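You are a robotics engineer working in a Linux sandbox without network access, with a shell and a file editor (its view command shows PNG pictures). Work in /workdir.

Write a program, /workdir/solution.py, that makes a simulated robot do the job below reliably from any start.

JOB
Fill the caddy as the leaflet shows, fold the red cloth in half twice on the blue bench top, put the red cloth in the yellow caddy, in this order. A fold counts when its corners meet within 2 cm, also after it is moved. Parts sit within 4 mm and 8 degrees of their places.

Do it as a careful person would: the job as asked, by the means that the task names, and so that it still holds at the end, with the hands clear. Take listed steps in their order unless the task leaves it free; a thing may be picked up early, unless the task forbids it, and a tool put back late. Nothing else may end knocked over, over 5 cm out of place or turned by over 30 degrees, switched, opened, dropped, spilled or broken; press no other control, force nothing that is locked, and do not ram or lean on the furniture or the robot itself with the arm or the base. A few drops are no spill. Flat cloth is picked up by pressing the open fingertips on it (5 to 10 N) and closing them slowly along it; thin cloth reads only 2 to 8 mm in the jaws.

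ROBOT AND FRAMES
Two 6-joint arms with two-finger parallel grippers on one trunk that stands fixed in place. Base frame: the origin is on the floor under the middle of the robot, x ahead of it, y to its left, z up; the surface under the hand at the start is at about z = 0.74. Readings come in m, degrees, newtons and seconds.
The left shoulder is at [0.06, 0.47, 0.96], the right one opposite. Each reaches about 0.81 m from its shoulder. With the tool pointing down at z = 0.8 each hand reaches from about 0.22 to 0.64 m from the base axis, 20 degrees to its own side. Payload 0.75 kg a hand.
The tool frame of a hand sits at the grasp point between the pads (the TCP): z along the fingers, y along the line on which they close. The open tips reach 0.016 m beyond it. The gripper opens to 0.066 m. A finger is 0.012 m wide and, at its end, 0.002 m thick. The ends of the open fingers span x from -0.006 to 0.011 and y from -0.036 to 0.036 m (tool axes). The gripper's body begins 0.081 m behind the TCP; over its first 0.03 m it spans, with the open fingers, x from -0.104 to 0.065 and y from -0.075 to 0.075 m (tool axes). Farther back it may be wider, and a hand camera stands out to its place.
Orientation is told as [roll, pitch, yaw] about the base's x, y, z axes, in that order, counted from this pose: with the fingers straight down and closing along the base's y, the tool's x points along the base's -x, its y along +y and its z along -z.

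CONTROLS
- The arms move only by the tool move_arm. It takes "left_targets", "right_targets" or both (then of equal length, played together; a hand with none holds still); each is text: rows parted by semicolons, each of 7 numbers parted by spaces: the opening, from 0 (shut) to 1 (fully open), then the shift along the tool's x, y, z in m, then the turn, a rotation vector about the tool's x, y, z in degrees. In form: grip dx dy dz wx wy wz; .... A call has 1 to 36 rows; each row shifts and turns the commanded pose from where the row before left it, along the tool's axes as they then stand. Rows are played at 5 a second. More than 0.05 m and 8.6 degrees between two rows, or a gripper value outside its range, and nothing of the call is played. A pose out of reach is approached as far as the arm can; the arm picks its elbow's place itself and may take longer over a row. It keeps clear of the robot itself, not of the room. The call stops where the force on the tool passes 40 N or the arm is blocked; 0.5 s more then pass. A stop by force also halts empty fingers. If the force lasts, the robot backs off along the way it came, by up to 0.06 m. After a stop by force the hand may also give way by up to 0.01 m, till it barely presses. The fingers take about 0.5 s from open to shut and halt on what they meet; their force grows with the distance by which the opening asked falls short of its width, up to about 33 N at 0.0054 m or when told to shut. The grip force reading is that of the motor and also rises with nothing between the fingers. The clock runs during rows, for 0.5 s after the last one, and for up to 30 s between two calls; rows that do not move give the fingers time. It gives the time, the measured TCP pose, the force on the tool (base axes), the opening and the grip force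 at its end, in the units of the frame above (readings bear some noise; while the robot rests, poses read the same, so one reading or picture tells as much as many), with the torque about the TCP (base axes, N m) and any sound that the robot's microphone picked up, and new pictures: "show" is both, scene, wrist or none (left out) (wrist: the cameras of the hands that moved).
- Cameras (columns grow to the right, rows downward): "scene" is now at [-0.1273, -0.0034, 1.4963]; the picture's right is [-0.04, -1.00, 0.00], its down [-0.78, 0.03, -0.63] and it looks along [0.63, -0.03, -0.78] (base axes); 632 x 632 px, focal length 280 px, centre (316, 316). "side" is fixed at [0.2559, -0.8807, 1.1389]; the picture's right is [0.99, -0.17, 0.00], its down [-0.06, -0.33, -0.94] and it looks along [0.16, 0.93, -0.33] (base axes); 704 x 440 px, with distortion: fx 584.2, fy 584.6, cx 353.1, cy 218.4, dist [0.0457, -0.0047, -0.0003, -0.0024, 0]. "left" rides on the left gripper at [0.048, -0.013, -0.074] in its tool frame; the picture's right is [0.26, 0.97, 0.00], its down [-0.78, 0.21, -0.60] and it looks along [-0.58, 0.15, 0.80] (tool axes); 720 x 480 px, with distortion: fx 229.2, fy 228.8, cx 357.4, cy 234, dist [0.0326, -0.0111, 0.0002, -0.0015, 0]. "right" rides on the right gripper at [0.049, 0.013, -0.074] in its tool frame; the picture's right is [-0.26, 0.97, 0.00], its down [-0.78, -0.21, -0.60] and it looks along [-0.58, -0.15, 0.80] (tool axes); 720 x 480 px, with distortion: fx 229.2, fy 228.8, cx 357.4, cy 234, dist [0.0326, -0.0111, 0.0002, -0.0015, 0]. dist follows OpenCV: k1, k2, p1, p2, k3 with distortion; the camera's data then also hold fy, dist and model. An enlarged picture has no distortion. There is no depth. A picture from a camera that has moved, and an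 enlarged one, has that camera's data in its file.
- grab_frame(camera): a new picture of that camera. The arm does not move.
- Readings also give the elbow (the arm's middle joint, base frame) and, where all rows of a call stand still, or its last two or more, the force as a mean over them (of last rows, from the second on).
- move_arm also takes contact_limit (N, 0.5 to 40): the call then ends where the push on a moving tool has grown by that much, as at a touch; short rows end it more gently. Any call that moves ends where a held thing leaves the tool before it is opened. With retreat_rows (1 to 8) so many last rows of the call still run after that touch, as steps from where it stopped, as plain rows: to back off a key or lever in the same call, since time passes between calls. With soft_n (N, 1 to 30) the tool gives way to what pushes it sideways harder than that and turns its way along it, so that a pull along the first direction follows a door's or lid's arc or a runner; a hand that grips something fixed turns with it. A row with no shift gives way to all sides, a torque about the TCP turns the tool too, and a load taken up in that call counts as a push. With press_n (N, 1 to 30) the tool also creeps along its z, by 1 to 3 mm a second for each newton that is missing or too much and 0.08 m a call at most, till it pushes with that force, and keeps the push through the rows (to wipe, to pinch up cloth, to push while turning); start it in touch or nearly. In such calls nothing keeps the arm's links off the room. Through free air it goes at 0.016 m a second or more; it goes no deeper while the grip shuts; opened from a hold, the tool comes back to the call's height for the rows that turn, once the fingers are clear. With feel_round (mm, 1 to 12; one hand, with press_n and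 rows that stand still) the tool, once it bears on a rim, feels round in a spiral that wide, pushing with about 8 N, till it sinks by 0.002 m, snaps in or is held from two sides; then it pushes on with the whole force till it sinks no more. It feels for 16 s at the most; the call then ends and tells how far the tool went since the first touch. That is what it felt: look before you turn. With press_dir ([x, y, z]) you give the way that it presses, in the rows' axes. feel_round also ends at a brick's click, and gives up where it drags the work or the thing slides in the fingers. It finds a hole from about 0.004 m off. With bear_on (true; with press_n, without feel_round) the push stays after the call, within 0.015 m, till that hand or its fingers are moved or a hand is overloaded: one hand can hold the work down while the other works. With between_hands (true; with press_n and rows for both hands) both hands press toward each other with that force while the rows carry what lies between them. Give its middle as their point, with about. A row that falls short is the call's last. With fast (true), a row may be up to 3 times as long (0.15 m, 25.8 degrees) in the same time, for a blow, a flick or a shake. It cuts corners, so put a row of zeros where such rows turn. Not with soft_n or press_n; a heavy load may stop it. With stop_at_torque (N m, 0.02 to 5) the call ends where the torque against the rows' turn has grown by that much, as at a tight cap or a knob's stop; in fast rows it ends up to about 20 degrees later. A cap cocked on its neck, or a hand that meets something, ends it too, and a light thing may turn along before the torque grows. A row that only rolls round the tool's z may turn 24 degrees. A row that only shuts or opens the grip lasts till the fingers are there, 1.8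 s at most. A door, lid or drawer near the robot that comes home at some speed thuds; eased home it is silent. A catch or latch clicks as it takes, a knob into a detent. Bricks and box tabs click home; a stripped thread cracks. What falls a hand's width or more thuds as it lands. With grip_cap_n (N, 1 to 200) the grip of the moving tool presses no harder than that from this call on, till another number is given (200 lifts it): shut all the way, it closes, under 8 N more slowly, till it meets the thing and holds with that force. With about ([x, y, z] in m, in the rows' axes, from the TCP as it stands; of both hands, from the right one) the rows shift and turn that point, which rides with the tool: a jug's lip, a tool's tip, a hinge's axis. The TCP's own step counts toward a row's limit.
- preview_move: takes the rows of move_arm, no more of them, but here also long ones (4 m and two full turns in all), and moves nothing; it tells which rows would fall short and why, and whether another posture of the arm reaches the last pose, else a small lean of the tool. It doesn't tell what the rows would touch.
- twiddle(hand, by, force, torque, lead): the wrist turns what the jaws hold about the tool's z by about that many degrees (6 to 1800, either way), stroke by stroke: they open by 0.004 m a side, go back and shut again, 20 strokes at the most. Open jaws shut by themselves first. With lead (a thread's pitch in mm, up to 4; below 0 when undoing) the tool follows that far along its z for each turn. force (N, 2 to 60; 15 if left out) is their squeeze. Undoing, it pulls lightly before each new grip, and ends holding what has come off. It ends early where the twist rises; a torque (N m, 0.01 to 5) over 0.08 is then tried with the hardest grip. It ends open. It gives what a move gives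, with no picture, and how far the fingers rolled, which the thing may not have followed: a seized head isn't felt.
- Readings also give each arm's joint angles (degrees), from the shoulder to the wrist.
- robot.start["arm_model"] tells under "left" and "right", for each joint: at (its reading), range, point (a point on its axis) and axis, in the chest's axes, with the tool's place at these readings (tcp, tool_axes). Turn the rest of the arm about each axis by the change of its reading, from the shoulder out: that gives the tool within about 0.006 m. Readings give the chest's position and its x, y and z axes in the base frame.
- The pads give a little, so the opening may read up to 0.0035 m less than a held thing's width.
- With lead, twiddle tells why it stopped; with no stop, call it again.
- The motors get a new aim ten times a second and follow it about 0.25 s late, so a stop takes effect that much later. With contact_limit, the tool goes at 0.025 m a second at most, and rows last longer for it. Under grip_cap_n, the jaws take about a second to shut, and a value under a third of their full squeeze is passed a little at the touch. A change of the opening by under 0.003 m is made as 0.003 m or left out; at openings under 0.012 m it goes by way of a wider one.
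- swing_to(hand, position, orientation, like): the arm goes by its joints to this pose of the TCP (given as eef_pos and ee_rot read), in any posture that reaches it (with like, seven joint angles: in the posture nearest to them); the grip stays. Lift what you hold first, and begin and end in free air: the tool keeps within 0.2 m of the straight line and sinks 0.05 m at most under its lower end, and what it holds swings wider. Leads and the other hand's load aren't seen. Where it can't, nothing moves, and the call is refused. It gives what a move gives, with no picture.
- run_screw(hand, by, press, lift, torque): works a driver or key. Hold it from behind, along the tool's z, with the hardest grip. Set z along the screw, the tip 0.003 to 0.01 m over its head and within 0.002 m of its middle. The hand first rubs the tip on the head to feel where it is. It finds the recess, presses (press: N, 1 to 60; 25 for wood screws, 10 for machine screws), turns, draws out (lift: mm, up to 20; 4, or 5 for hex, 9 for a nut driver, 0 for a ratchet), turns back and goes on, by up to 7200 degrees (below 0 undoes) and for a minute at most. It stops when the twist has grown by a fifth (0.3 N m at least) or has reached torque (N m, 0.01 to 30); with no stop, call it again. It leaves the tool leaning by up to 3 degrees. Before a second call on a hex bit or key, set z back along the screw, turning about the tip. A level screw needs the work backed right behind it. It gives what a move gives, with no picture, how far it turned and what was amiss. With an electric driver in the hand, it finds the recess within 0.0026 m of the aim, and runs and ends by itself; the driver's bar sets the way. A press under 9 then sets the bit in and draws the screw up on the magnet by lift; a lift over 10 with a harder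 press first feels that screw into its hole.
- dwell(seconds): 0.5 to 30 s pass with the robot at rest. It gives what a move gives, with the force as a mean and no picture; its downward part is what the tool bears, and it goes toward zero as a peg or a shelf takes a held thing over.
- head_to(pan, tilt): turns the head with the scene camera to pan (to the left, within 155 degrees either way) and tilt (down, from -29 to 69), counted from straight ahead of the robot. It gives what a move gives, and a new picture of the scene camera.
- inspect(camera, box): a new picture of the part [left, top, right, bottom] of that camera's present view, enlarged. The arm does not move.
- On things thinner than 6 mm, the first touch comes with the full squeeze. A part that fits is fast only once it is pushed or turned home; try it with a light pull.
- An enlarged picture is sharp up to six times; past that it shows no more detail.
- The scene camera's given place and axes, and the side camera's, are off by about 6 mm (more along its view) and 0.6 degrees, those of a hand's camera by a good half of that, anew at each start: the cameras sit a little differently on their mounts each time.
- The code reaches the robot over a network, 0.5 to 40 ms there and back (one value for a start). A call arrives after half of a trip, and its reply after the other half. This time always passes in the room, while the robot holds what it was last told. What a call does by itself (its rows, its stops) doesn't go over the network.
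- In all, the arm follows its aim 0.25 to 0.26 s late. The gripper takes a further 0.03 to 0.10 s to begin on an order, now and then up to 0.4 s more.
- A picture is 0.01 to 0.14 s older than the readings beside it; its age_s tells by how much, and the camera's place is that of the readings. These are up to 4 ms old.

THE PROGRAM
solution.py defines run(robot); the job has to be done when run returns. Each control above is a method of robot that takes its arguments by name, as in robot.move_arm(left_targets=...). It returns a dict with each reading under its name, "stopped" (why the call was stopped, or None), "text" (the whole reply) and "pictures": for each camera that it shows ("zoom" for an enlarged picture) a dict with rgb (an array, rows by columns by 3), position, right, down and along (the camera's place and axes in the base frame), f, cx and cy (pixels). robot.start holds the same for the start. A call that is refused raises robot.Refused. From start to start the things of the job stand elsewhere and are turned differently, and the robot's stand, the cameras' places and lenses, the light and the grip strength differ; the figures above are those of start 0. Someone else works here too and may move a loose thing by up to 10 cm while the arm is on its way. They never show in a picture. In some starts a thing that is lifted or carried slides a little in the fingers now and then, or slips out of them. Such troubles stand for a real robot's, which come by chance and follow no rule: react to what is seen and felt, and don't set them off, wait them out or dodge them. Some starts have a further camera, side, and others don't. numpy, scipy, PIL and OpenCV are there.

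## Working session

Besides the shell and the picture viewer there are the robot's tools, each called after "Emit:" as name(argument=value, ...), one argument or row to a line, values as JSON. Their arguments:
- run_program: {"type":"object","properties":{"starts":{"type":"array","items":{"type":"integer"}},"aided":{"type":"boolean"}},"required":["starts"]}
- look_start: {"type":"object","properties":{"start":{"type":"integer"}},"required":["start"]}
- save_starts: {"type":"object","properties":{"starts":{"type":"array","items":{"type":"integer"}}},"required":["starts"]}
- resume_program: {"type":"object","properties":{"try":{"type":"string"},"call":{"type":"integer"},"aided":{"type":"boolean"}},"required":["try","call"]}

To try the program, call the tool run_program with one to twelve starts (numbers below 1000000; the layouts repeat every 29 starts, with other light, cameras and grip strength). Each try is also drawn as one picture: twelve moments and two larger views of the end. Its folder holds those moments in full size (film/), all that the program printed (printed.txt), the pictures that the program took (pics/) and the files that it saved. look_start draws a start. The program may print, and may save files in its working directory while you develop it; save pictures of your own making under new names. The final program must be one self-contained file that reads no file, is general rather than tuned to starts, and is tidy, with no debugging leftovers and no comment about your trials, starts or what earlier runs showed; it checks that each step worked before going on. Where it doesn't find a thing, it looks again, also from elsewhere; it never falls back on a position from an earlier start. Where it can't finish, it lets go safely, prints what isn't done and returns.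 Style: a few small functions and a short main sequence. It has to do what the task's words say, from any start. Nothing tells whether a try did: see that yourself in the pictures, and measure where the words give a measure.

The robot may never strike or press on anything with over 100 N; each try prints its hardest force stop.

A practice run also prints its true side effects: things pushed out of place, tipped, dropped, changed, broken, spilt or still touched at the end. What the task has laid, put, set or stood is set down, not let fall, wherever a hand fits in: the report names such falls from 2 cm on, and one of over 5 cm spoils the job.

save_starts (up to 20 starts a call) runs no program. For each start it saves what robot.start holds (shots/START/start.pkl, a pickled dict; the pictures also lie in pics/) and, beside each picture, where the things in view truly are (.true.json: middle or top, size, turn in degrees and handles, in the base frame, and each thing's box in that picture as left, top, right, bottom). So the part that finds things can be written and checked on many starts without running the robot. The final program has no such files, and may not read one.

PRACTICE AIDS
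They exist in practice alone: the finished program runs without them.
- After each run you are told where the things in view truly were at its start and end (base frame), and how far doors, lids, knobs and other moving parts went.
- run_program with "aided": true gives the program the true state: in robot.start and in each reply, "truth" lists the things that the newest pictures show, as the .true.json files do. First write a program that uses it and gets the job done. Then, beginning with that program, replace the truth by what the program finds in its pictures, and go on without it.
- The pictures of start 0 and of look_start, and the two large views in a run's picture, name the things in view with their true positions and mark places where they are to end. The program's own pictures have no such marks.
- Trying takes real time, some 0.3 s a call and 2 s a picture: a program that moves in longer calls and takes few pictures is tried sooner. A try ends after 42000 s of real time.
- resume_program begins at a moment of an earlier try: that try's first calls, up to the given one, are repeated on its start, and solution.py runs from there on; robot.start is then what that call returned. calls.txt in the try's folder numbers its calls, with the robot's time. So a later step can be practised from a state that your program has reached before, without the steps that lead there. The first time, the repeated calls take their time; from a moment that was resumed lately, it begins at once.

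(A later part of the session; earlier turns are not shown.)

```bash
cd /workdir; cat src/c_arm.py
```

```text
# ---------------------------------------------------------------- the arms

JOINTS = [0, 1, 3, 4, 5, 6]
STRETCH = 0.588                     # the wrist's greatest working distance from the shoulder
STIFFNESS = np.array([43, 150, 130, 10, 37, 10])   # of the joints, N m per radian
WRIST = 0.2                         # from the wrist to the TCP


class Arm:
    """One arm. It learns how the true hand differs from the readings and makes up for friction."""

    def __init__(self, cell, side):
        self.cell, self.side = cell, side
        model, chest = cell.reply["arm_model"][side], np.array(cell.reply["chest position"])
        self.pivots = np.array(model["point"])[JOINTS] + chest
        self.axes = unit(np.array(model["axis"])[JOINTS])
        self.zero = rad(model["at"])[JOINTS]
        self.limits = rad(model["range"])[JOINTS]
        self.rest = frame(Rotation.from_matrix(np.transpose(model["tool_axes"])).as_matrix(), model["tcp"] + chest)
        self.shoulder = self.pivots[1]
        self.aim = self.read()
        self.mount = inv(self.aim) @ View(cell.reply["pictures"][side]).told
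        # Errors: six joint offsets, the camera's mount, and the arm's place in the scene camera's frame.
        self.errors = np.zeros(16)
        self.doubt = np.diag(np.square([0.01, 0.012, 0.02, 0.04, 0.03, 0.04, 0.003, 0.003, 0.004,
                                        0.006, 0.006, 0.006, 0.008, 0.008, 0.002, 0.01]))
        self.leaning = np.zeros(6)  # the way each joint moved last
        self.stopped = False
        self.grip = 1.0
        self.held = None            # the pose of a held part in the tool's frame

    def reading(self, name):
        return self.cell.reply[f"{self.side}_{name}"]

    def read(self):
        axes = Rotation.from_euler("xyz", self.reading("ee_rot"), degrees=True).as_matrix()
        return frame(axes @ DOWN, self.reading("eef_pos"))

    def chain(self, angles):
        """The tool's pose at these joint angles, and its Jacobian."""
        pose, pivots, axes = np.eye(4), [], []
        for pivot, axis, spin in zip(self.pivots, self.axes, turn(self.axes * (angles - self.zero)[:, None])):
            pivots.append(apply(pose, pivot))
            axes.append(pose[:3, :3] @ axis)
            pose = pose @ frame(spin, pivot - spin @ pivot)
        pose = pose @ self.rest
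        return pose, np.c_[np.cross(axes, pose[:3, 3] - pivots), axes].T

    def solve(self, goal, angles):
        """Joint angles near the given ones that reach the goal, or come within a centimetre of it."""
        for damping in np.repeat([1e-6, 1e-3], 30):
            pose, jacobian = self.chain(angles)
            miss = gap(pose, goal)
            if norm(miss) < 2e-5:
                return angles
            step = np.linalg.solve(jacobian.T @ jacobian + damping * np.eye(6), jacobian.T @ miss)
            angles = angles + step * min(1, 0.3 / norm(step))
        if norm(miss) > 0.01:
            raise Trouble(f"the {self.side} hand can't reach {goal[:3, 3].round(2)}")
        return angles

    def angles(self):
        return self.solve(self.read(), rad(self.reading("joint angles"))[JOINTS])

    def stand(self, errors):
        return frame(turn(UP * errors[15]), errors[12:15] + self.shoulder) @ frame(origin=-self.shoulder)

    def hand(self, angles=None, errors=None):
        """The true pose of the tool."""
        errors = self.errors if errors is None else errors
        return self.stand(errors) @ self.chain((self.angles() if angles is None else angles) + errors[:6])[0]

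    def tip(self):
        return (self.hand() @ TIP)[:3, 3]

    def eye(self, angles=None, errors=None):
        """The true pose of the hand's camera."""
        return self.hand(angles, errors) @ self.mount @ nudge((self.errors if errors is None else errors)[6:12])

    def motors(self, goal, near):
        """The joint readings at which the tool truly is at the goal."""
        return self.solve(inv(self.stand(self.errors)) @ goal, near + self.errors[:6]) - self.errors[:6]

    def learn(self, mismatch, noise):
        """Update the errors so that a measurement's mismatch shrinks (a Kalman step)."""
        miss, slope = slopes(mismatch, self.errors)
        gain = self.doubt @ slope.T @ inv(slope @ self.doubt @ slope.T + noise)
        self.errors = self.errors - gain @ miss
        self.doubt = self.doubt - gain @ slope @ self.doubt + np.diag([1e-6] * 6 + [0] * 10)

    def learn_eye(self, eye, information):
        angles = self.angles()
        self.learn(lambda errors: twist(inv(eye) @ self.eye(angles, errors)),
                   inv(information + np.eye(6)) + np.diag(np.repeat([0.0008, 0.0025], 3) ** 2))

    def lag(self, angles, leaning):
        """How far the joints rest from their aims, by weight and by friction."""
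        lever = norm(self.chain(angles)[0][:2, 3] - self.shoulder[:2]) - 0.05 * abs(np.sin(angles[[1, 2, 4]].sum()))
        sag = np.array([0, 2.8 * lever, 0.35, 0, 0, 0])
        return rad(sag - leaning * np.array([0.13, 0.15 + 1.8 * lever, 0.55, 0.2, 0.3, 0.25]))

    def bearing(self, point):
        return heading(point - self.shoulder)

    def stretch(self, pose):
        return norm(pose[:3, 3] - WRIST * pose[:3, 2] - self.shoulder)

    def reaches(self, pose):
        return self.stretch(pose) <= STRETCH

    def bend(self, pose):
        """The sine of the angle by which the tool points below the forearm; near 0 the wrist would spin."""
        wrist = pose[:3, 3] - WRIST * pose[:3, 2] - self.shoulder
        slope = np.arcsin(wrist[2] / norm(wrist)) - np.arccos(min(norm(wrist) / 0.6, 1))
        return unit(wrist[:2]) @ pose[:2, 2] * np.sin(slope) - pose[2, 2] * np.cos(slope)

    def least_tilt(self, point):
        """The least lean from straight down with which the tool reaches a point (inf: it can't)."""
        return next((tilt for tilt in rad(np.arange(0, 71, 2))
                     if self.reaches(tool_pose(point, self.bearing(point), tilt))), np.inf)

    def raised(self, pose, height):
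        """A pose lifted by some height, and drawn toward the shoulder as far as the arm needs."""
        pose = shifted(pose, UP * height)
        while not self.reaches(pose):
            pose = shifted(pose, -0.005 * along(self.bearing(pose[:3, 3])))
        return pose

    def eased(self, pose):
        """A pose leaned about its fingertips as far as the arm needs to reach it."""
        axis = unit(np.cross(pose[:3, 2], pose[:3, 3] - self.shoulder))
        for angle in rad(np.arange(70)):
            if self.reaches(leaned(pose, axis * angle)):
                return leaned(pose, axis * angle)
        raise Trouble(f"the {self.side} hand can't reach {pose[:3, 3].round(2)}")

    def aims(self, path):
        """The poses to command so that the tool truly follows a path."""
        angles = self.angles()
        bias = 0 if self.stopped else angles - self.solve(self.aim, angles) - self.lag(angles, self.leaning)
        aims = []
        for pose in path:
            ahead = self.motors(pose, angles)
            self.leaning = np.where(np.abs(ahead - angles) > rad(0.04), np.sign(ahead - angles), self.leaning)
            angles = ahead
            aims.append(self.chain(angles - self.lag(angles, self.leaning) - bias)[0])
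        return aims

    def move(self, *goals, **options):
        return self.cell.move({self: goals}, **options)

    def settle(self, goal, within=0.002, tries=4):
        for _ in range(tries):
            if norm(gap(self.hand(), goal) * np.repeat([1, 0.1], 3)) < within:
                break
            self.move(goal)

    def jaws(self, *openings, **options):
        """Work the fingers, one row for each opening, while the tool stays."""
        return self.cell.play({self: [(self.aim, opening) for opening in openings]}, **options)

    def loaded(self, aim, force):
        """The aim with which the soft joints push by a further force."""
        angles = self.solve(aim, self.angles())
        return self.chain(angles + force @ self.chain(angles)[1][:3] / STIFFNESS)[0]

    def press(self, pose, newtons, way=-UP):
        """Bear on the bench with the fingertips of a pose, learning where it is. Gives the aim without the push."""
        for _ in range(5):
            self.settle(shifted(pose, -way * 0.012), 0.003)
            self.move(pose, step=0.004)
            light = self.aim
            self.touched=self.hand() #DEV
            self.cell.play({self: [(self.loaded(light, way * newtons * share), self.grip) for share in (0.4, 0.7, 1, 1)]})
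            angles, miss = self.angles(), (self.hand() - pose) @ TIP
            print('felt',way[1:],mm(miss[:3,3]),self.reading('force')) #DEV
            self.learn(lambda errors: way @ ((self.hand(angles, errors) - pose) @ TIP)[:3, 3:], [[0.001 ** 2]])
            if abs(way @ miss[:3, 3]) < 0.0025:
                return light
            self.cell.play({self: [(light, self.grip)]})
        raise Trouble(f"the {self.side} hand doesn't find the bench")

    def creep(self, point, shift):
        """Shift a point of the tool by a few millimetres, without reversing the shoulder or elbow.
        Gives the shift that is due."""
        angles = self.angles()
        pose, jacobian = self.chain(angles + self.errors[:6])
        lever = jacobian[:3] + np.cross(jacobian[3:].T, pose[:3, :3] @ point).T
        step = np.linalg.solve(jacobian, [0, 0, shift[2], 0, 0, 0])
        onward = np.where(np.isin(range(6), (1, 2)) & (step * self.leaning < 0), 0, step)
        if abs(lever[2] @ onward) > 0.4 * abs(shift[2]):
            step = onward
        step[[0, 4]] += np.linalg.solve(lever[:2, [0, 4]], (shift - lever @ step)[:2])
        before, self.leaning = self.leaning, np.where(np.abs(step) > rad(0.03), np.sign(step), self.leaning)
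        slack = 0.8 * (self.lag(angles, before) - self.lag(angles, self.leaning))
        self.cell.play({self: [(self.chain(self.solve(self.aim, angles) + step + slack)[0], self.grip)]})
        return lever @ step

    def posture(self, goal):
        """The joint readings for a pose, with the elbow up and all joints within their ranges."""
        side = 1 if self.side == "left" else -1
        bearing = self.bearing(goal[:3, 3])
        spin = (bearing - heading(goal[:3, 1]) + 1.5 * np.pi) % (2 * np.pi) - np.pi
        angles = self.motors(goal, np.array([-side * bearing, 0.4, 1.3, 0, 1.2, -side * spin]))
        if np.any(np.abs(angles - self.limits.mean(1)) > np.diff(self.limits)[:, 0] / 2 - rad(4)):
            raise Trouble(f"the {self.side} arm has no posture for {goal[:3, 3].round(2)}")
        return angles

    def swing(self, goal):
        """Go through free air to a pose, by the joints; this also tells the arm's aim anew."""
        angles = self.posture(goal)
        self.leaning = np.sign(angles - self.angles())
        aim = self.chain(angles - self.lag(angles, self.leaning))[0]
        euler = Rotation.from_matrix(aim[:3, :3] @ DOWN).as_euler("xyz", degrees=True)
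        try:
            self.cell.call("swing_to", hand=self.side, position=aim[:3, 3].tolist(), orientation=euler.tolist(),
                           like=np.insert(np.degrees(angles), 2, 0).tolist())
            self.aim, self.stopped = aim, False
        except self.cell.robot.Refused:
            self.carry(goal)

    def carry(self, goal):
        """Go gently to a pose by the joints, never below the lower end."""
        start, end = self.angles(), self.posture(goal)
        count = int(np.abs(end - start).max() / rad(5)) + 2
        path = [self.hand(angles) for angles in np.linspace(start, end, count)]
        low = min(path[0][2, 3], goal[2, 3])
        self.move(*(shifted(pose, UP * max(0, low - pose[2, 3])) for pose in path[1:]))

    def park(self):
        side = 1 if self.side == "left" else -1
        aside = tool_pose((0.27, 0.62 * side, 1.08), rad(35 * side))
        if norm(gap(self.hand(), aside)[:3]) > 0.05:
            self.swing(aside)

    def look(self, points=None):
        """A picture of the hand's camera, enlarged on the points if any are given."""
        view = self.cell.picture(self.side, self.eye(), points)
        view.pose = self.eye()
        return view

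    def sight(self, points=None, least=80):
        """Measure the camera's pose on the caddy, and learn from it if at least so many edges are met."""
        view, caddy, fresh = self.look(points), self.cell.caddy, self.doubt[3:6, 3:6].trace() > 1e-3
        if fresh:
            spins = turn(rad(list(itertools.product(range(-8, 9), range(-8, 9), range(-6, 7, 2)))))
            seen = best_overlap(view, np.array([view.pose @ frame(s) @ inv(view.pose) @ caddy for s in spins]))
            view.pose = caddy @ inv(seen) @ view.pose
        eye, information, met = fit_caddy(view, caddy)
        print('calib',self.side,met.sum(),(gap(view.pose,eye)*U).round(1)) #DEV
        if met.sum() >= least and (fresh or norm(gap(view.pose, eye)[:3]) < 0.025):
            self.learn_eye(eye, information)


def short_rows(rows):
    """Each arm's list of (pose, opening), with long steps cut into those that a call allows."""
    short, aims = {arm: [] for arm in rows}, [arm.aim for arm in rows]
    for row in zip(*rows.values()):
        steps = [gap(aim, pose) for aim, (pose, _) in zip(aims, row)]
        parts = 1 + int(max(max(norm(step[:3]) / 0.049, norm(step[3:]) / rad(8.4)) for step in steps))
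        for arm, aim, (pose, opening) in zip(rows, aims, row):
            short[arm] += [(blend(aim, pose, (i + 1) / parts), opening) for i in range(parts)]
        aims = [pose for pose, _ in row]
    return short


def row_text(aim, rows):
    steps = [twist(inv(a) @ b) * np.repeat([1, 180 / np.pi], 3) for a, b in itertools.pairwise([aim, *(pose for pose, _ in rows)])]
    return ";".join(" ".join(f"{value:.5f}" for value in [opening, *step]) for step, (_, opening) in zip(steps, rows))


class Cell:
    """The robot and what it knows of the bench."""

    def __init__(self, robot):
        self.robot, self.reply = robot, robot.start
        self.lenses = {name: View(picture) for name, picture in robot.start["pictures"].items()}
        self.left, self.right = self.arms = [Arm(self, side) for side in ("left", "right")]
        self.scene_error = np.eye(4)
        self.caddy = None           # its pose

    def call(self, control, **arguments):
        reply = getattr(self.robot, control)(**arguments)
        if "left_eef_pos" in reply:
            self.reply = reply
        return reply

    def picture(self, camera, pose, points):
        if points is None:
            return View(self.call("grab_frame", camera=camera)["pictures"][camera])
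        self.lenses[camera].pose = pose
        return View(self.call("inspect", camera=camera, box=self.lenses[camera].box(points))["pictures"]["zoom"])

    def scene(self, points=None):
        """A picture of the scene camera, enlarged on the points if any are given."""
        view = self.picture("scene", self.scene_error @ self.lenses["scene"].told, points)
        view.pose = self.scene_error @ view.told
        return view

    def clear(self):
        """Take the empty hands out of the scene camera's view."""
        for arm in self.arms:
            if arm.grip > 0:
                arm.park()

    def turn_head(self, pan):
        """Turn the scene camera, which keeps the error of its mount. Gives its picture."""
        before, view = self.lenses["scene"].told, View(self.call("head_to", pan=pan, tilt=50)["pictures"]["scene"])
        self.scene_error = view.told @ inv(before) @ self.scene_error @ before @ inv(view.told)
        self.lenses["scene"], view.pose = view, self.scene_error @ view.told
        return view

    def play(self, rows, **options):
        """Command each arm's list of (pose, opening). Cloth that gathers in the fingers can end a call
        as if it had left them; then the rest is played anew."""
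        for _ in range(20):
            rows = short_rows(rows)
            count = min(36, *map(len, rows.values()))
            reply = self.call("move_arm", **options,
                              **{f"{arm.side}_targets": row_text(arm.aim, rows[arm][:count]) for arm in rows})
            stop = reply["stopped"]
            for arm in rows:
                aim, arm.grip = rows[arm][count - 1]
                arm.aim, arm.stopped = arm.read() if stop else aim, bool(stop)
            if stop and ("left the tool" not in stop or any(arm.held is not None for arm in rows)):
                raise Trouble(stop)
            done = min(int(re.search(r"\d+", stop)[0]), count) - 1 if stop else count
            rows = {arm: todo[done:] for arm, todo in rows.items()}
            if not all(rows.values()):
                return
        raise Trouble("the cloth keeps slipping")

    def move(self, goals, step=0.035, **options):
        """Take arms together along straight lines through their lists of true poses."""
        paths, starts = {arm: [] for arm in goals}, [arm.hand() for arm in goals]
        for ends in zip(*goals.values()):
            steps = [gap(a, b) for a, b in zip(starts, ends)]
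            parts = 1 + int(max(max(norm(s[:3]) / step, norm(s[3:]) / rad(7)) for s in steps))
            for arm, a, b in zip(goals, starts, ends):
                paths[arm] += [blend(a, b, (i + 1) / parts) for i in range(parts)]
            starts = ends
        return self.play({arm: [(aim, arm.grip) for aim in arm.aims(path)] for arm, path in paths.items()}, **options)


def caddy_corners(caddy, margin=0.0):
    return apply(caddy, list(itertools.product((-0.13 - margin, 0.13 + margin), (-0.124 - margin, 0.124 + margin), (0, RIM))))


def survey(cell):
    """Find the caddy, and level the scene camera on it."""
    cell.clear()
    seen, met = find_caddy(cell.scene(caddy_corners(find_caddy(cell.turn_head(0))[0], 0.04)))
    cell.caddy = on_bench(seen[:3, 3], heading(seen[:, 0]))
    cell.scene_error = cell.caddy @ inv(seen) @ cell.scene_error


def calibrate(arm):
    """Look at the caddy from several postures to learn the arm's errors."""
    middle = arm.cell.caddy[:3, 3]
    bearing = arm.bearing(middle)
    distance = norm((middle - arm.shoulder)[:2])
    for height, back, swerve, spin in ((0.28, 0.1, 0, 0), (0.2, 0.06, 0.12, -50), (0.2, 0.06, -0.12, 50), (0.24, 0.2, 0, 0)):
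        point = arm.shoulder + along(bearing + swerve) * min(distance - back, 0.6 - back)
        point[2] = BENCH + height
        tilt = np.clip(np.arctan2(norm((middle - point)[:2]), height) - rad(30), 0, rad(30))
        pose = tool_pose(point, heading(middle - point), tilt) @ frame(turn(UP * rad(spin)))
        arm.swing(pose)
        arm.sight(caddy_corners(arm.cell.caddy, 0.04) if arm.doubt[3:6, 3:6].trace() < 1e-3 else None)
```

```bash
cd /workdir; cat src/e_haul.py src/g_main.py; cat src/x_dev.py src/x_resume.py
```

```text
# ---------------------------------------------------------------- sliding the caddy

BERTH = on_bench((0.4, -0.16))      # where the left hand reaches the caddy's bay, clear of the parts
PIVOT = frame(origin=(0.06, 0, 0))  # the filled caddy turns most readily about this point
WALL_GRIPS = np.array([             # in the caddy's frame; none leans over the parts
    tip_pose((x, y, 0.013 + 0.008 * np.sin(tilt)), yaw, tilt)
    for xs, ys, yaws, tilts in [([-0.128], (-0.08, 0, 0.06), (90, -90), (0, 15, 30)),
                                ((-0.085, -0.04), (-0.122, 0.122), [0], (0, 15, 30)),
                                ([-0.04], (-0.122, 0.122), [180], [0]), ([-0.08], (-0.122, 0.122), [180], (0, 15))]
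    for x, y, yaw, tilt in itertools.product(xs, ys, rad(yaws), rad(tilts))])


def find_clutter(cell):
    """Points of the bench that something other than the filled caddy covers."""
    view = overview(cell)
    covered = np.float32(colours(view) != "bench")
    own = [caddy_corners(cell.caddy, 0.008), *(corners_round(part, seat(cell.caddy, part), 0.005) for part in PARTS)]
    for points in own:
        cv2.fillConvexPoly(covered, cv2.convexHull(view.pixel(points).astype(np.int32)), 0)
    points = np.array(list(itertools.product(np.arange(0.18, 0.76, 0.01), np.arange(-0.8, 0.3, 0.01), [BENCH])))
    return points[sample(cv2.blur(covered, (5, 5)), view.pixel(points)[None])[0] > 0.6]


def routes(start, goal):
    """Ways for the caddy, as poses a short step apart: its pivot goes by a third place, and it turns on the way."""
    (first, last), yaw = ((pose @ PIVOT)[:2, 3] for pose in (start, goal)), heading(start[:, 0])
    spin = heading((inv(start) @ goal)[:, 0])
    places = [first, last, *itertools.product((0.42, 0.46, 0.5), (min(first[1], last[1]) - 0.04, (first[1] + last[1]) / 2))]
    spins = [spin] if abs(spin) < rad(140) else [spin, spin - 2 * np.pi * np.sign(spin)]
    for spin, via, share in itertools.product(spins, places, (0, 0.5, 1)):
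        stops, steps = np.array([[*first, yaw], [*via, yaw + spin * share], [*last, yaw + spin]]), []
        for a, b in itertools.pairwise(stops):
            steps += list(np.linspace(a, b, int(np.ceil(norm((b - a) / [0.02, 0.02, rad(7)]))), endpoint=False))
        yield np.array([on_bench(step, step[2]) @ inv(PIVOT) for step in steps + [stops[-1]]])


def grip_costs(arm, route):
    """For each step of a route and each wall grip: how hard it wrings the fingers; inf where the arm can't follow."""
    hands = route[:, None] @ WALL_GRIPS
    points, wrists = hands[..., :3, 3], hands[..., :3, 3] - WRIST * hands[..., :3, 2]
    stretch, outward = norm(wrists - arm.shoulder, axis=-1), unit((wrists - arm.shoulder)[..., :2])
    lean, spin = ((hands[..., :2, 2] * outward).sum(-1), np.cross(hands[..., :3, 1], UP)[..., :2])
    fine = ((0.22 + 0.5 * lean < stretch) & (stretch < 0.575) & ((spin * outward).sum(-1) > np.cos(rad(150)))
            & (np.minimum(points, (points + wrists) / 2)[..., 0] > 0.29))
    weights = apply_each(route, np.array([[[0.04, 0, 0]]]))[0, :, 0]
    shifts, turns = np.diff(weights, axis=0), np.diff(np.unwrap([heading(pose[:, 0]) for pose in route]))
    lengths = np.hypot(norm(shifts, axis=1), 0.1 * turns)[:, None]
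    torques = 0.1 ** 2 * turns[:, None] + np.cross(weights[1:, None] - points[1:], shifts[:, None])[..., 2]
    return np.where(fine[1:] & fine[:-1], lengths * (1 + np.abs(lean[1:]) + (torques / lengths / 0.08) ** 4), np.inf)


def plan_haul(arm, route, clutter):
    """The cost of a route with its best grips, the first of these, and the part of the route that it serves."""
    totals, lasts = np.zeros(len(WALL_GRIPS)), np.zeros(len(WALL_GRIPS), int)
    for costs in grip_costs(arm, route)[::-1]:
        change = totals > totals.min() + 0.5
        totals, lasts = costs + np.where(change, totals.min() + 0.5, totals), np.where(change, 1, lasts + 1)
    swept = (np.abs(apply_each(inv(route), clutter[None])[0, ..., :2]) < 0.145).all(-1).any(0)
    return totals.min() + 0.05 * swept.sum(), WALL_GRIPS[totals.argmin()], route[:lasts[totals.argmin()] + 1]


def haul(cell, goal):
    """Slide the caddy to a pose by its wall."""
    arm, clutter = cell.right, find_clutter(cell)
    for _ in range(8):
        if norm(gap(cell.caddy, goal) / np.repeat([0.02, rad(10)], 3)) < 1:
            return
        cost, grip, route = min((plan_haul(arm, route, clutter) for route in routes(cell.caddy, goal)), key=lambda plan: plan[0])
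        print('haul',round(cost,2),len(route),grip[:3,3],np.degrees([heading(grip[:,1])-np.pi/2,np.arccos(-grip[2,2])]).round(),route[-1][:2,3],round(np.degrees(heading(route[-1][:,0])))) #DEV
        if cost == np.inf:
            break
        try:
            slide_by_wall(arm, route @ grip)
        except Trouble as trouble:
            print(f"{trouble}; trying again")
        arm.jaws(0.2, 0.3)
        arm.move(arm.raised(arm.hand(), 0.04), arm.raised(arm.hand(), 0.15), step=0.02)
        survey(cell)
        caddy_truth(cell,route[-1]) #DEV
    raise Trouble("the caddy doesn't slide to its place")


def slide_by_wall(arm, hands):
    """Pinch the caddy's wall with the first of these poses and go slowly through the others, bearing some weight."""
    arm.swing(arm.raised(hands[0], 0.16))
    arm.jaws(0.3)
    arm.sight(least=40)
    arm.move(arm.raised(hands[0], 0.04))
    arm.settle(arm.raised(hands[0], 0.025), 0.003)
    arm.move(hands[0], step=0.008)
    arm.jaws(0.22, 0.16, 0.1, 0, 0, grip_cap_n=200)
    say(arm,'wall',hands[0]) #DEV
    if not 0.002 < arm.reading("finger_gap") < 0.009:
        raise Trouble("the fingers missed the caddy's wall")
    arm.move(*(shifted(blend(a, b, share), UP * 0.004) for a, b in itertools.pairwise(hands) for share in (1 / 3, 2 / 3, 1)))
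    say(arm,'hauled',hands[-1]) #DEV


# ---------------------------------------------------------------- the job

def withdraw(cell):
    """Let go safely: what a hand holds is lowered first."""
    for arm in cell.arms:
        with contextlib.suppress(Trouble, cell.robot.Refused):
            drop = (arm.tip() if arm.held is None else (arm.hand() @ arm.held)[:3, 3])[2] - BENCH - 0.01
            if arm.grip == 0 and arm.reading("finger_gap") > 0.001 and drop > 0.01:
                arm.move(arm.eased(shifted(arm.hand(), -UP * drop)), contact_limit=15)
        with contextlib.suppress(Trouble, cell.robot.Refused):
            arm.held = None
            arm.jaws(max(arm.grip, 0.7))
            if arm.tip()[2] < BENCH + 0.15:
                rise(arm)


def persist(cell, step, *arguments, till=None):
    """Take a step with the cloth, and anew after a mishap; `till` looks whether it has worked."""
    for _ in range(3):
        try:
            step(cell, *arguments)
            if till is None:
                return
        except Trouble as trouble:
            print(f"{trouble}; trying again")
            withdraw(cell)
        if till and till():
            return
    raise Trouble(f"the step '{step.__name__.replace('_', ' ')}' doesn't work")


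def halved(cell, size, side):
    """Whether the cloth, which had that depth and width, is now half as long on one side."""
    cloth = see_cloth(cell)
    seen = np.array([cloth.depth, cloth.width])
    if np.abs(seen - size / (1 + np.eye(2)[side])).max() < 0.035:
        return True
    if np.abs(seen - size).max() < 0.045:
        return False
    raise Trouble("the cloth is out of shape")


def in_bay(cell):
    """Whether the cloth lies in the caddy's bay."""
    cloth = see_cloth(cell)
    cloth_truth(cell,'bay',F=cell.caddy@frame(origin=BAY)) #DEV
    return norm((apply(inv(cell.caddy), cloth.middle) - BAY)[:2]) < 0.04


def fold(cell):
    flat = see_cloth(cell)
    size = np.array([flat.depth, flat.width])
    persist(cell, first_fold, flat.depth, till=lambda: halved(cell, size, 0))
    cell.more=dict(size=size); save(cell,'fold1') #DEV
    persist(cell, second_fold, Brink(cell, END_GRIP), till=lambda: halved(cell, size / (2, 1), 1))


def put_away(cell):
    """Slide the caddy within the left hand's reach, lay the cloth in it, and slide it back."""
    overview(cell)
    home = cell.caddy
    haul(cell, BERTH)
    try:
        cell.left.doubt[range(12, 15), range(12, 15)] += 0.008 ** 2
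        calibrate(cell.left)
        errors = cell.left.errors
        persist(cell, turn_cloth)
        cell.more=dict(home=home,errors=errors); save(cell,'turned') #DEV
        persist(cell, lay_in, Brink(cell, CORNER_GRIP), errors, till=lambda: in_bay(cell))
        save(cell,'laid') #DEV
    finally:
        withdraw(cell)
        haul(cell, home)


def check(cell):
    missing = [part.name for part in PARTS if not seated(cell, part)] + ["cloth"] * (not in_bay(cell))
    if missing:
        raise Trouble(f"not seen in the caddy: {', '.join(missing)}")


def run(robot):
    cell = Cell(robot)
    todo = {"fill the caddy": fill, "fold the cloth": fold, "put the cloth in the caddy": put_away, "check it all": check}
    try:
        _note(robot.start) #DEV
        survey(cell)
        if TRUTH: cell.G=to_scene(cell) #DEV
        for arm in cell.arms:
            calibrate(arm)
            arm.park()
        for name, step in list(todo.items()):
            step(cell)
            del todo[name]
            save(cell,step.__name__) #DEV
        print("The job is done.")
    except Exception as trouble:
        import traceback; print(traceback.format_exc()[-900:]) #DEV
        withdraw(cell)
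        print(f"Stopped, because {trouble}. Not done: {', '.join(todo)}.")
import pickle
np.set_printoptions(precision=3,suppress=True,linewidth=170)
TRUTH={}
import builtins
_log=open('log.txt','w')
def print(*a): builtins.print(*a,file=_log,flush=True)
_call=Cell.call
def _note(r):
    for t in r.get('truth') or []: TRUTH[t['name']+('T' if 'top' in t else '')]=t
def _spy(self,control,**a):
    r=_call(self,control,**a); _note(r)
    if r.get('stopped'): print('STOP',r['time_s'],r['stopped'])
    extra=[l for l in r['text'].split('\n') if not l.startswith(('left_','right_','time_s','chest','head pan','truth','left joints','right joints','stopped','stops so')) and l.strip()]
    if extra and control in ('move_arm','swing_to'): print('TEXT',r.get('time_s'),' | '.join(extra)[:260])
    return r
Cell.call=_spy
U=np.repeat([1e3,57.3],3)
LAYS=np.array([[0.455, -0.2, 0.384, 0.258], [0.51, -0.227, 0.398, 0.266], [0.509, -0.284, 0.399, 0.239], [0.534, -0.249, 0.385, 0.236], [0.44, -0.045, 0.404, 0.432], [0.511, -0.257, 0.401, 0.272], [0.56, -0.494, 0.455, 0.02], [0.455, -0.35, 0.384, 0.06], [0.557, -0.21, 0.459, 0.298], [0.496, -0.358, 0.41, 0.104], [0.455, -0.2, 0.41, 0.204], [0.471, -0.299, 0.384, 0.208], [0.474, -0.45, 0.415, 0.072], [0.505, -0.15, 0.447, 0.284], [0.455, -0.3, 0.387, 0.146], [0.487, -0.394, 0.405, 0.165], [0.507, -0.344, 0.383, 0.118], [0.455, -0.2, 0.415, 0.232], [0.51, -0.259, 0.407, 0.264], [0.481, -0.324, 0.418, 0.088], [0.539, -0.256, 0.397, 0.171], [0.447, -0.406, 0.377, 0.079], [0.526, -0.317, 0.388, 0.114], [0.48, -0.354, 0.385, 0.134], [0.483, -0.216, 0.386, 0.219], [0.455, -0.2, 0.403, 0.221], [0.473, -0.22, 0.414, 0.266], [0.488, -0.237, 0.413, 0.227], [0.565, -0.34, 0.419, 0.154]])
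def layout():
    return int(np.argmin(norm(LAYS-[*TRUTH['yellow caddy']['centre'][:2],*TRUTH['red cloth']['centre'][:2]],axis=1)))
def say(arm,tag='',goal=None):
    H=arm.hand()
    print(tag,arm.side[0],'t',arm.cell.reply['time_s'],H[:3,3],'' if goal is None else (gap(goal,H)*U).round(1),'F',arm.reading('force'),'gap',arm.reading('finger_gap'),arm.reading('gripper_force'))
def to_scene(cell):
    t=TRUTH['yellow caddy']; return cell.caddy@inv(frame(turn(UP*rad(t['yaw'])),(*t['centre'][:2],BENCH)))
def cloth_old(cell,tag='',pic=True):
    if not hasattr(cell,'cbox'):
        m=np.array(TRUTH['red cloth']['centre']); cell.cbox=m+np.array([[-.2,.25,0],[.2,-.25,0],[.2,.25,.12],[-.2,-.25,0]])
    if pic: cell.scene(cell.cbox)
    t=TRUTH['red cloth']; c=apply(cell.G,t['own_corners'])
    print(tag,'cloth',(c-[0,0,.74]).__mul__(1000).round().astype(int).tolist(),t['top_z'],t.get('lies_open')); return c

def guarded(f):
    def run(robot):
        try: f(robot)
        except Exception:
            import traceback; print(traceback.format_exc()[-700:])
    return run
N={'purple':'purple capped bottle','blue':'blue capped bottle','green':'green capped bottle','red':'red capped bottle','spirit':'small spirit bottle','thermometer':'thermometer case','marker':'black labelling marker'}
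D=[]
def keep(tag,v,arm,part,**more):
    D.append(dict(tag=tag,k=part.name,rgb=cv2.imencode('.png',v.rgb.astype(np.uint8))[1],pose=v.pose,focal=v.focal,centre=v.centre,dist=v.dist,hand=arm.hand(),truth=dict(TRUTH.get(N[part.name],{})),caddy=arm.cell.caddy,**more))
    pickle.dump(D[-1],open('d.pkl','ab'))
def err(cell,part,pose):
    t=TRUTH.get(N[part.name])
    if not t: return ''
    return ((apply(pose,UP*part.height/2)-apply(cell.G,t['centre']))*1e3).round(1),round((np.degrees(heading(pose[:,0])-heading(cell.G[:,0]))-t['yaw']+90+180)%360-180),t['tilt']
def again(robot):
    """pop the next queued experiment and rebuild the cell of its try"""
    import os,types
    jobs=eval(open('/workdir/queue.txt').read())
    here=np.array(robot.start['left_joint angles']); t=robot.start['time_s']
    for i,(name,kw) in enumerate(jobs):
        if not any(abs(float(l.split()[1])-t)<.11 and 'swing_to' in l for l in open(f'/workdir/runs/{name}/calls.txt') if l[0].isdigit()): continue
        try: os.close(os.open(f'/workdir/q/{i}',os.O_CREAT|os.O_EXCL)); break
        except FileExistsError: pass
    print('JOB',i,name,kw)
    s=pickle.load(open(f"/workdir/runs/{kw.pop('state',name)}/{kw.pop('file','state')}.pkl","rb"))
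    first=s.get('start') or pickle.load(open(f"/workdir/shots/{name.split('start')[1]}/start.pkl",'rb'))
    cell=Cell(types.SimpleNamespace(start=first)); cell.robot,cell.reply,cell.first,cell.more=robot,robot.start,first,s.get('more',{}); _note(first)
    cell.caddy,cell.G,cell.scene_error=s['caddy'],s['G'],s['se']
    for a,e in zip(cell.arms,s['errors']): a.errors,a.doubt,a.aim,a.leaning=e; a.grip=.45
    cell.lenses['scene']=View(cell.call('head_to',pan=s.get('pan',0),tilt=50)['pictures']['scene'])
    return cell,kw
_run=run
def run(robot):
    if robot.start['time_s']<1: return _run(robot)
    cell,kw=again(robot)
    for a in cell.arms: a.grip=1
    V.update(kw.get('V',{}))
    try: exec(kw['do'])
    except Exception:
        import traceback; print(traceback.format_exc()[-600:])
```

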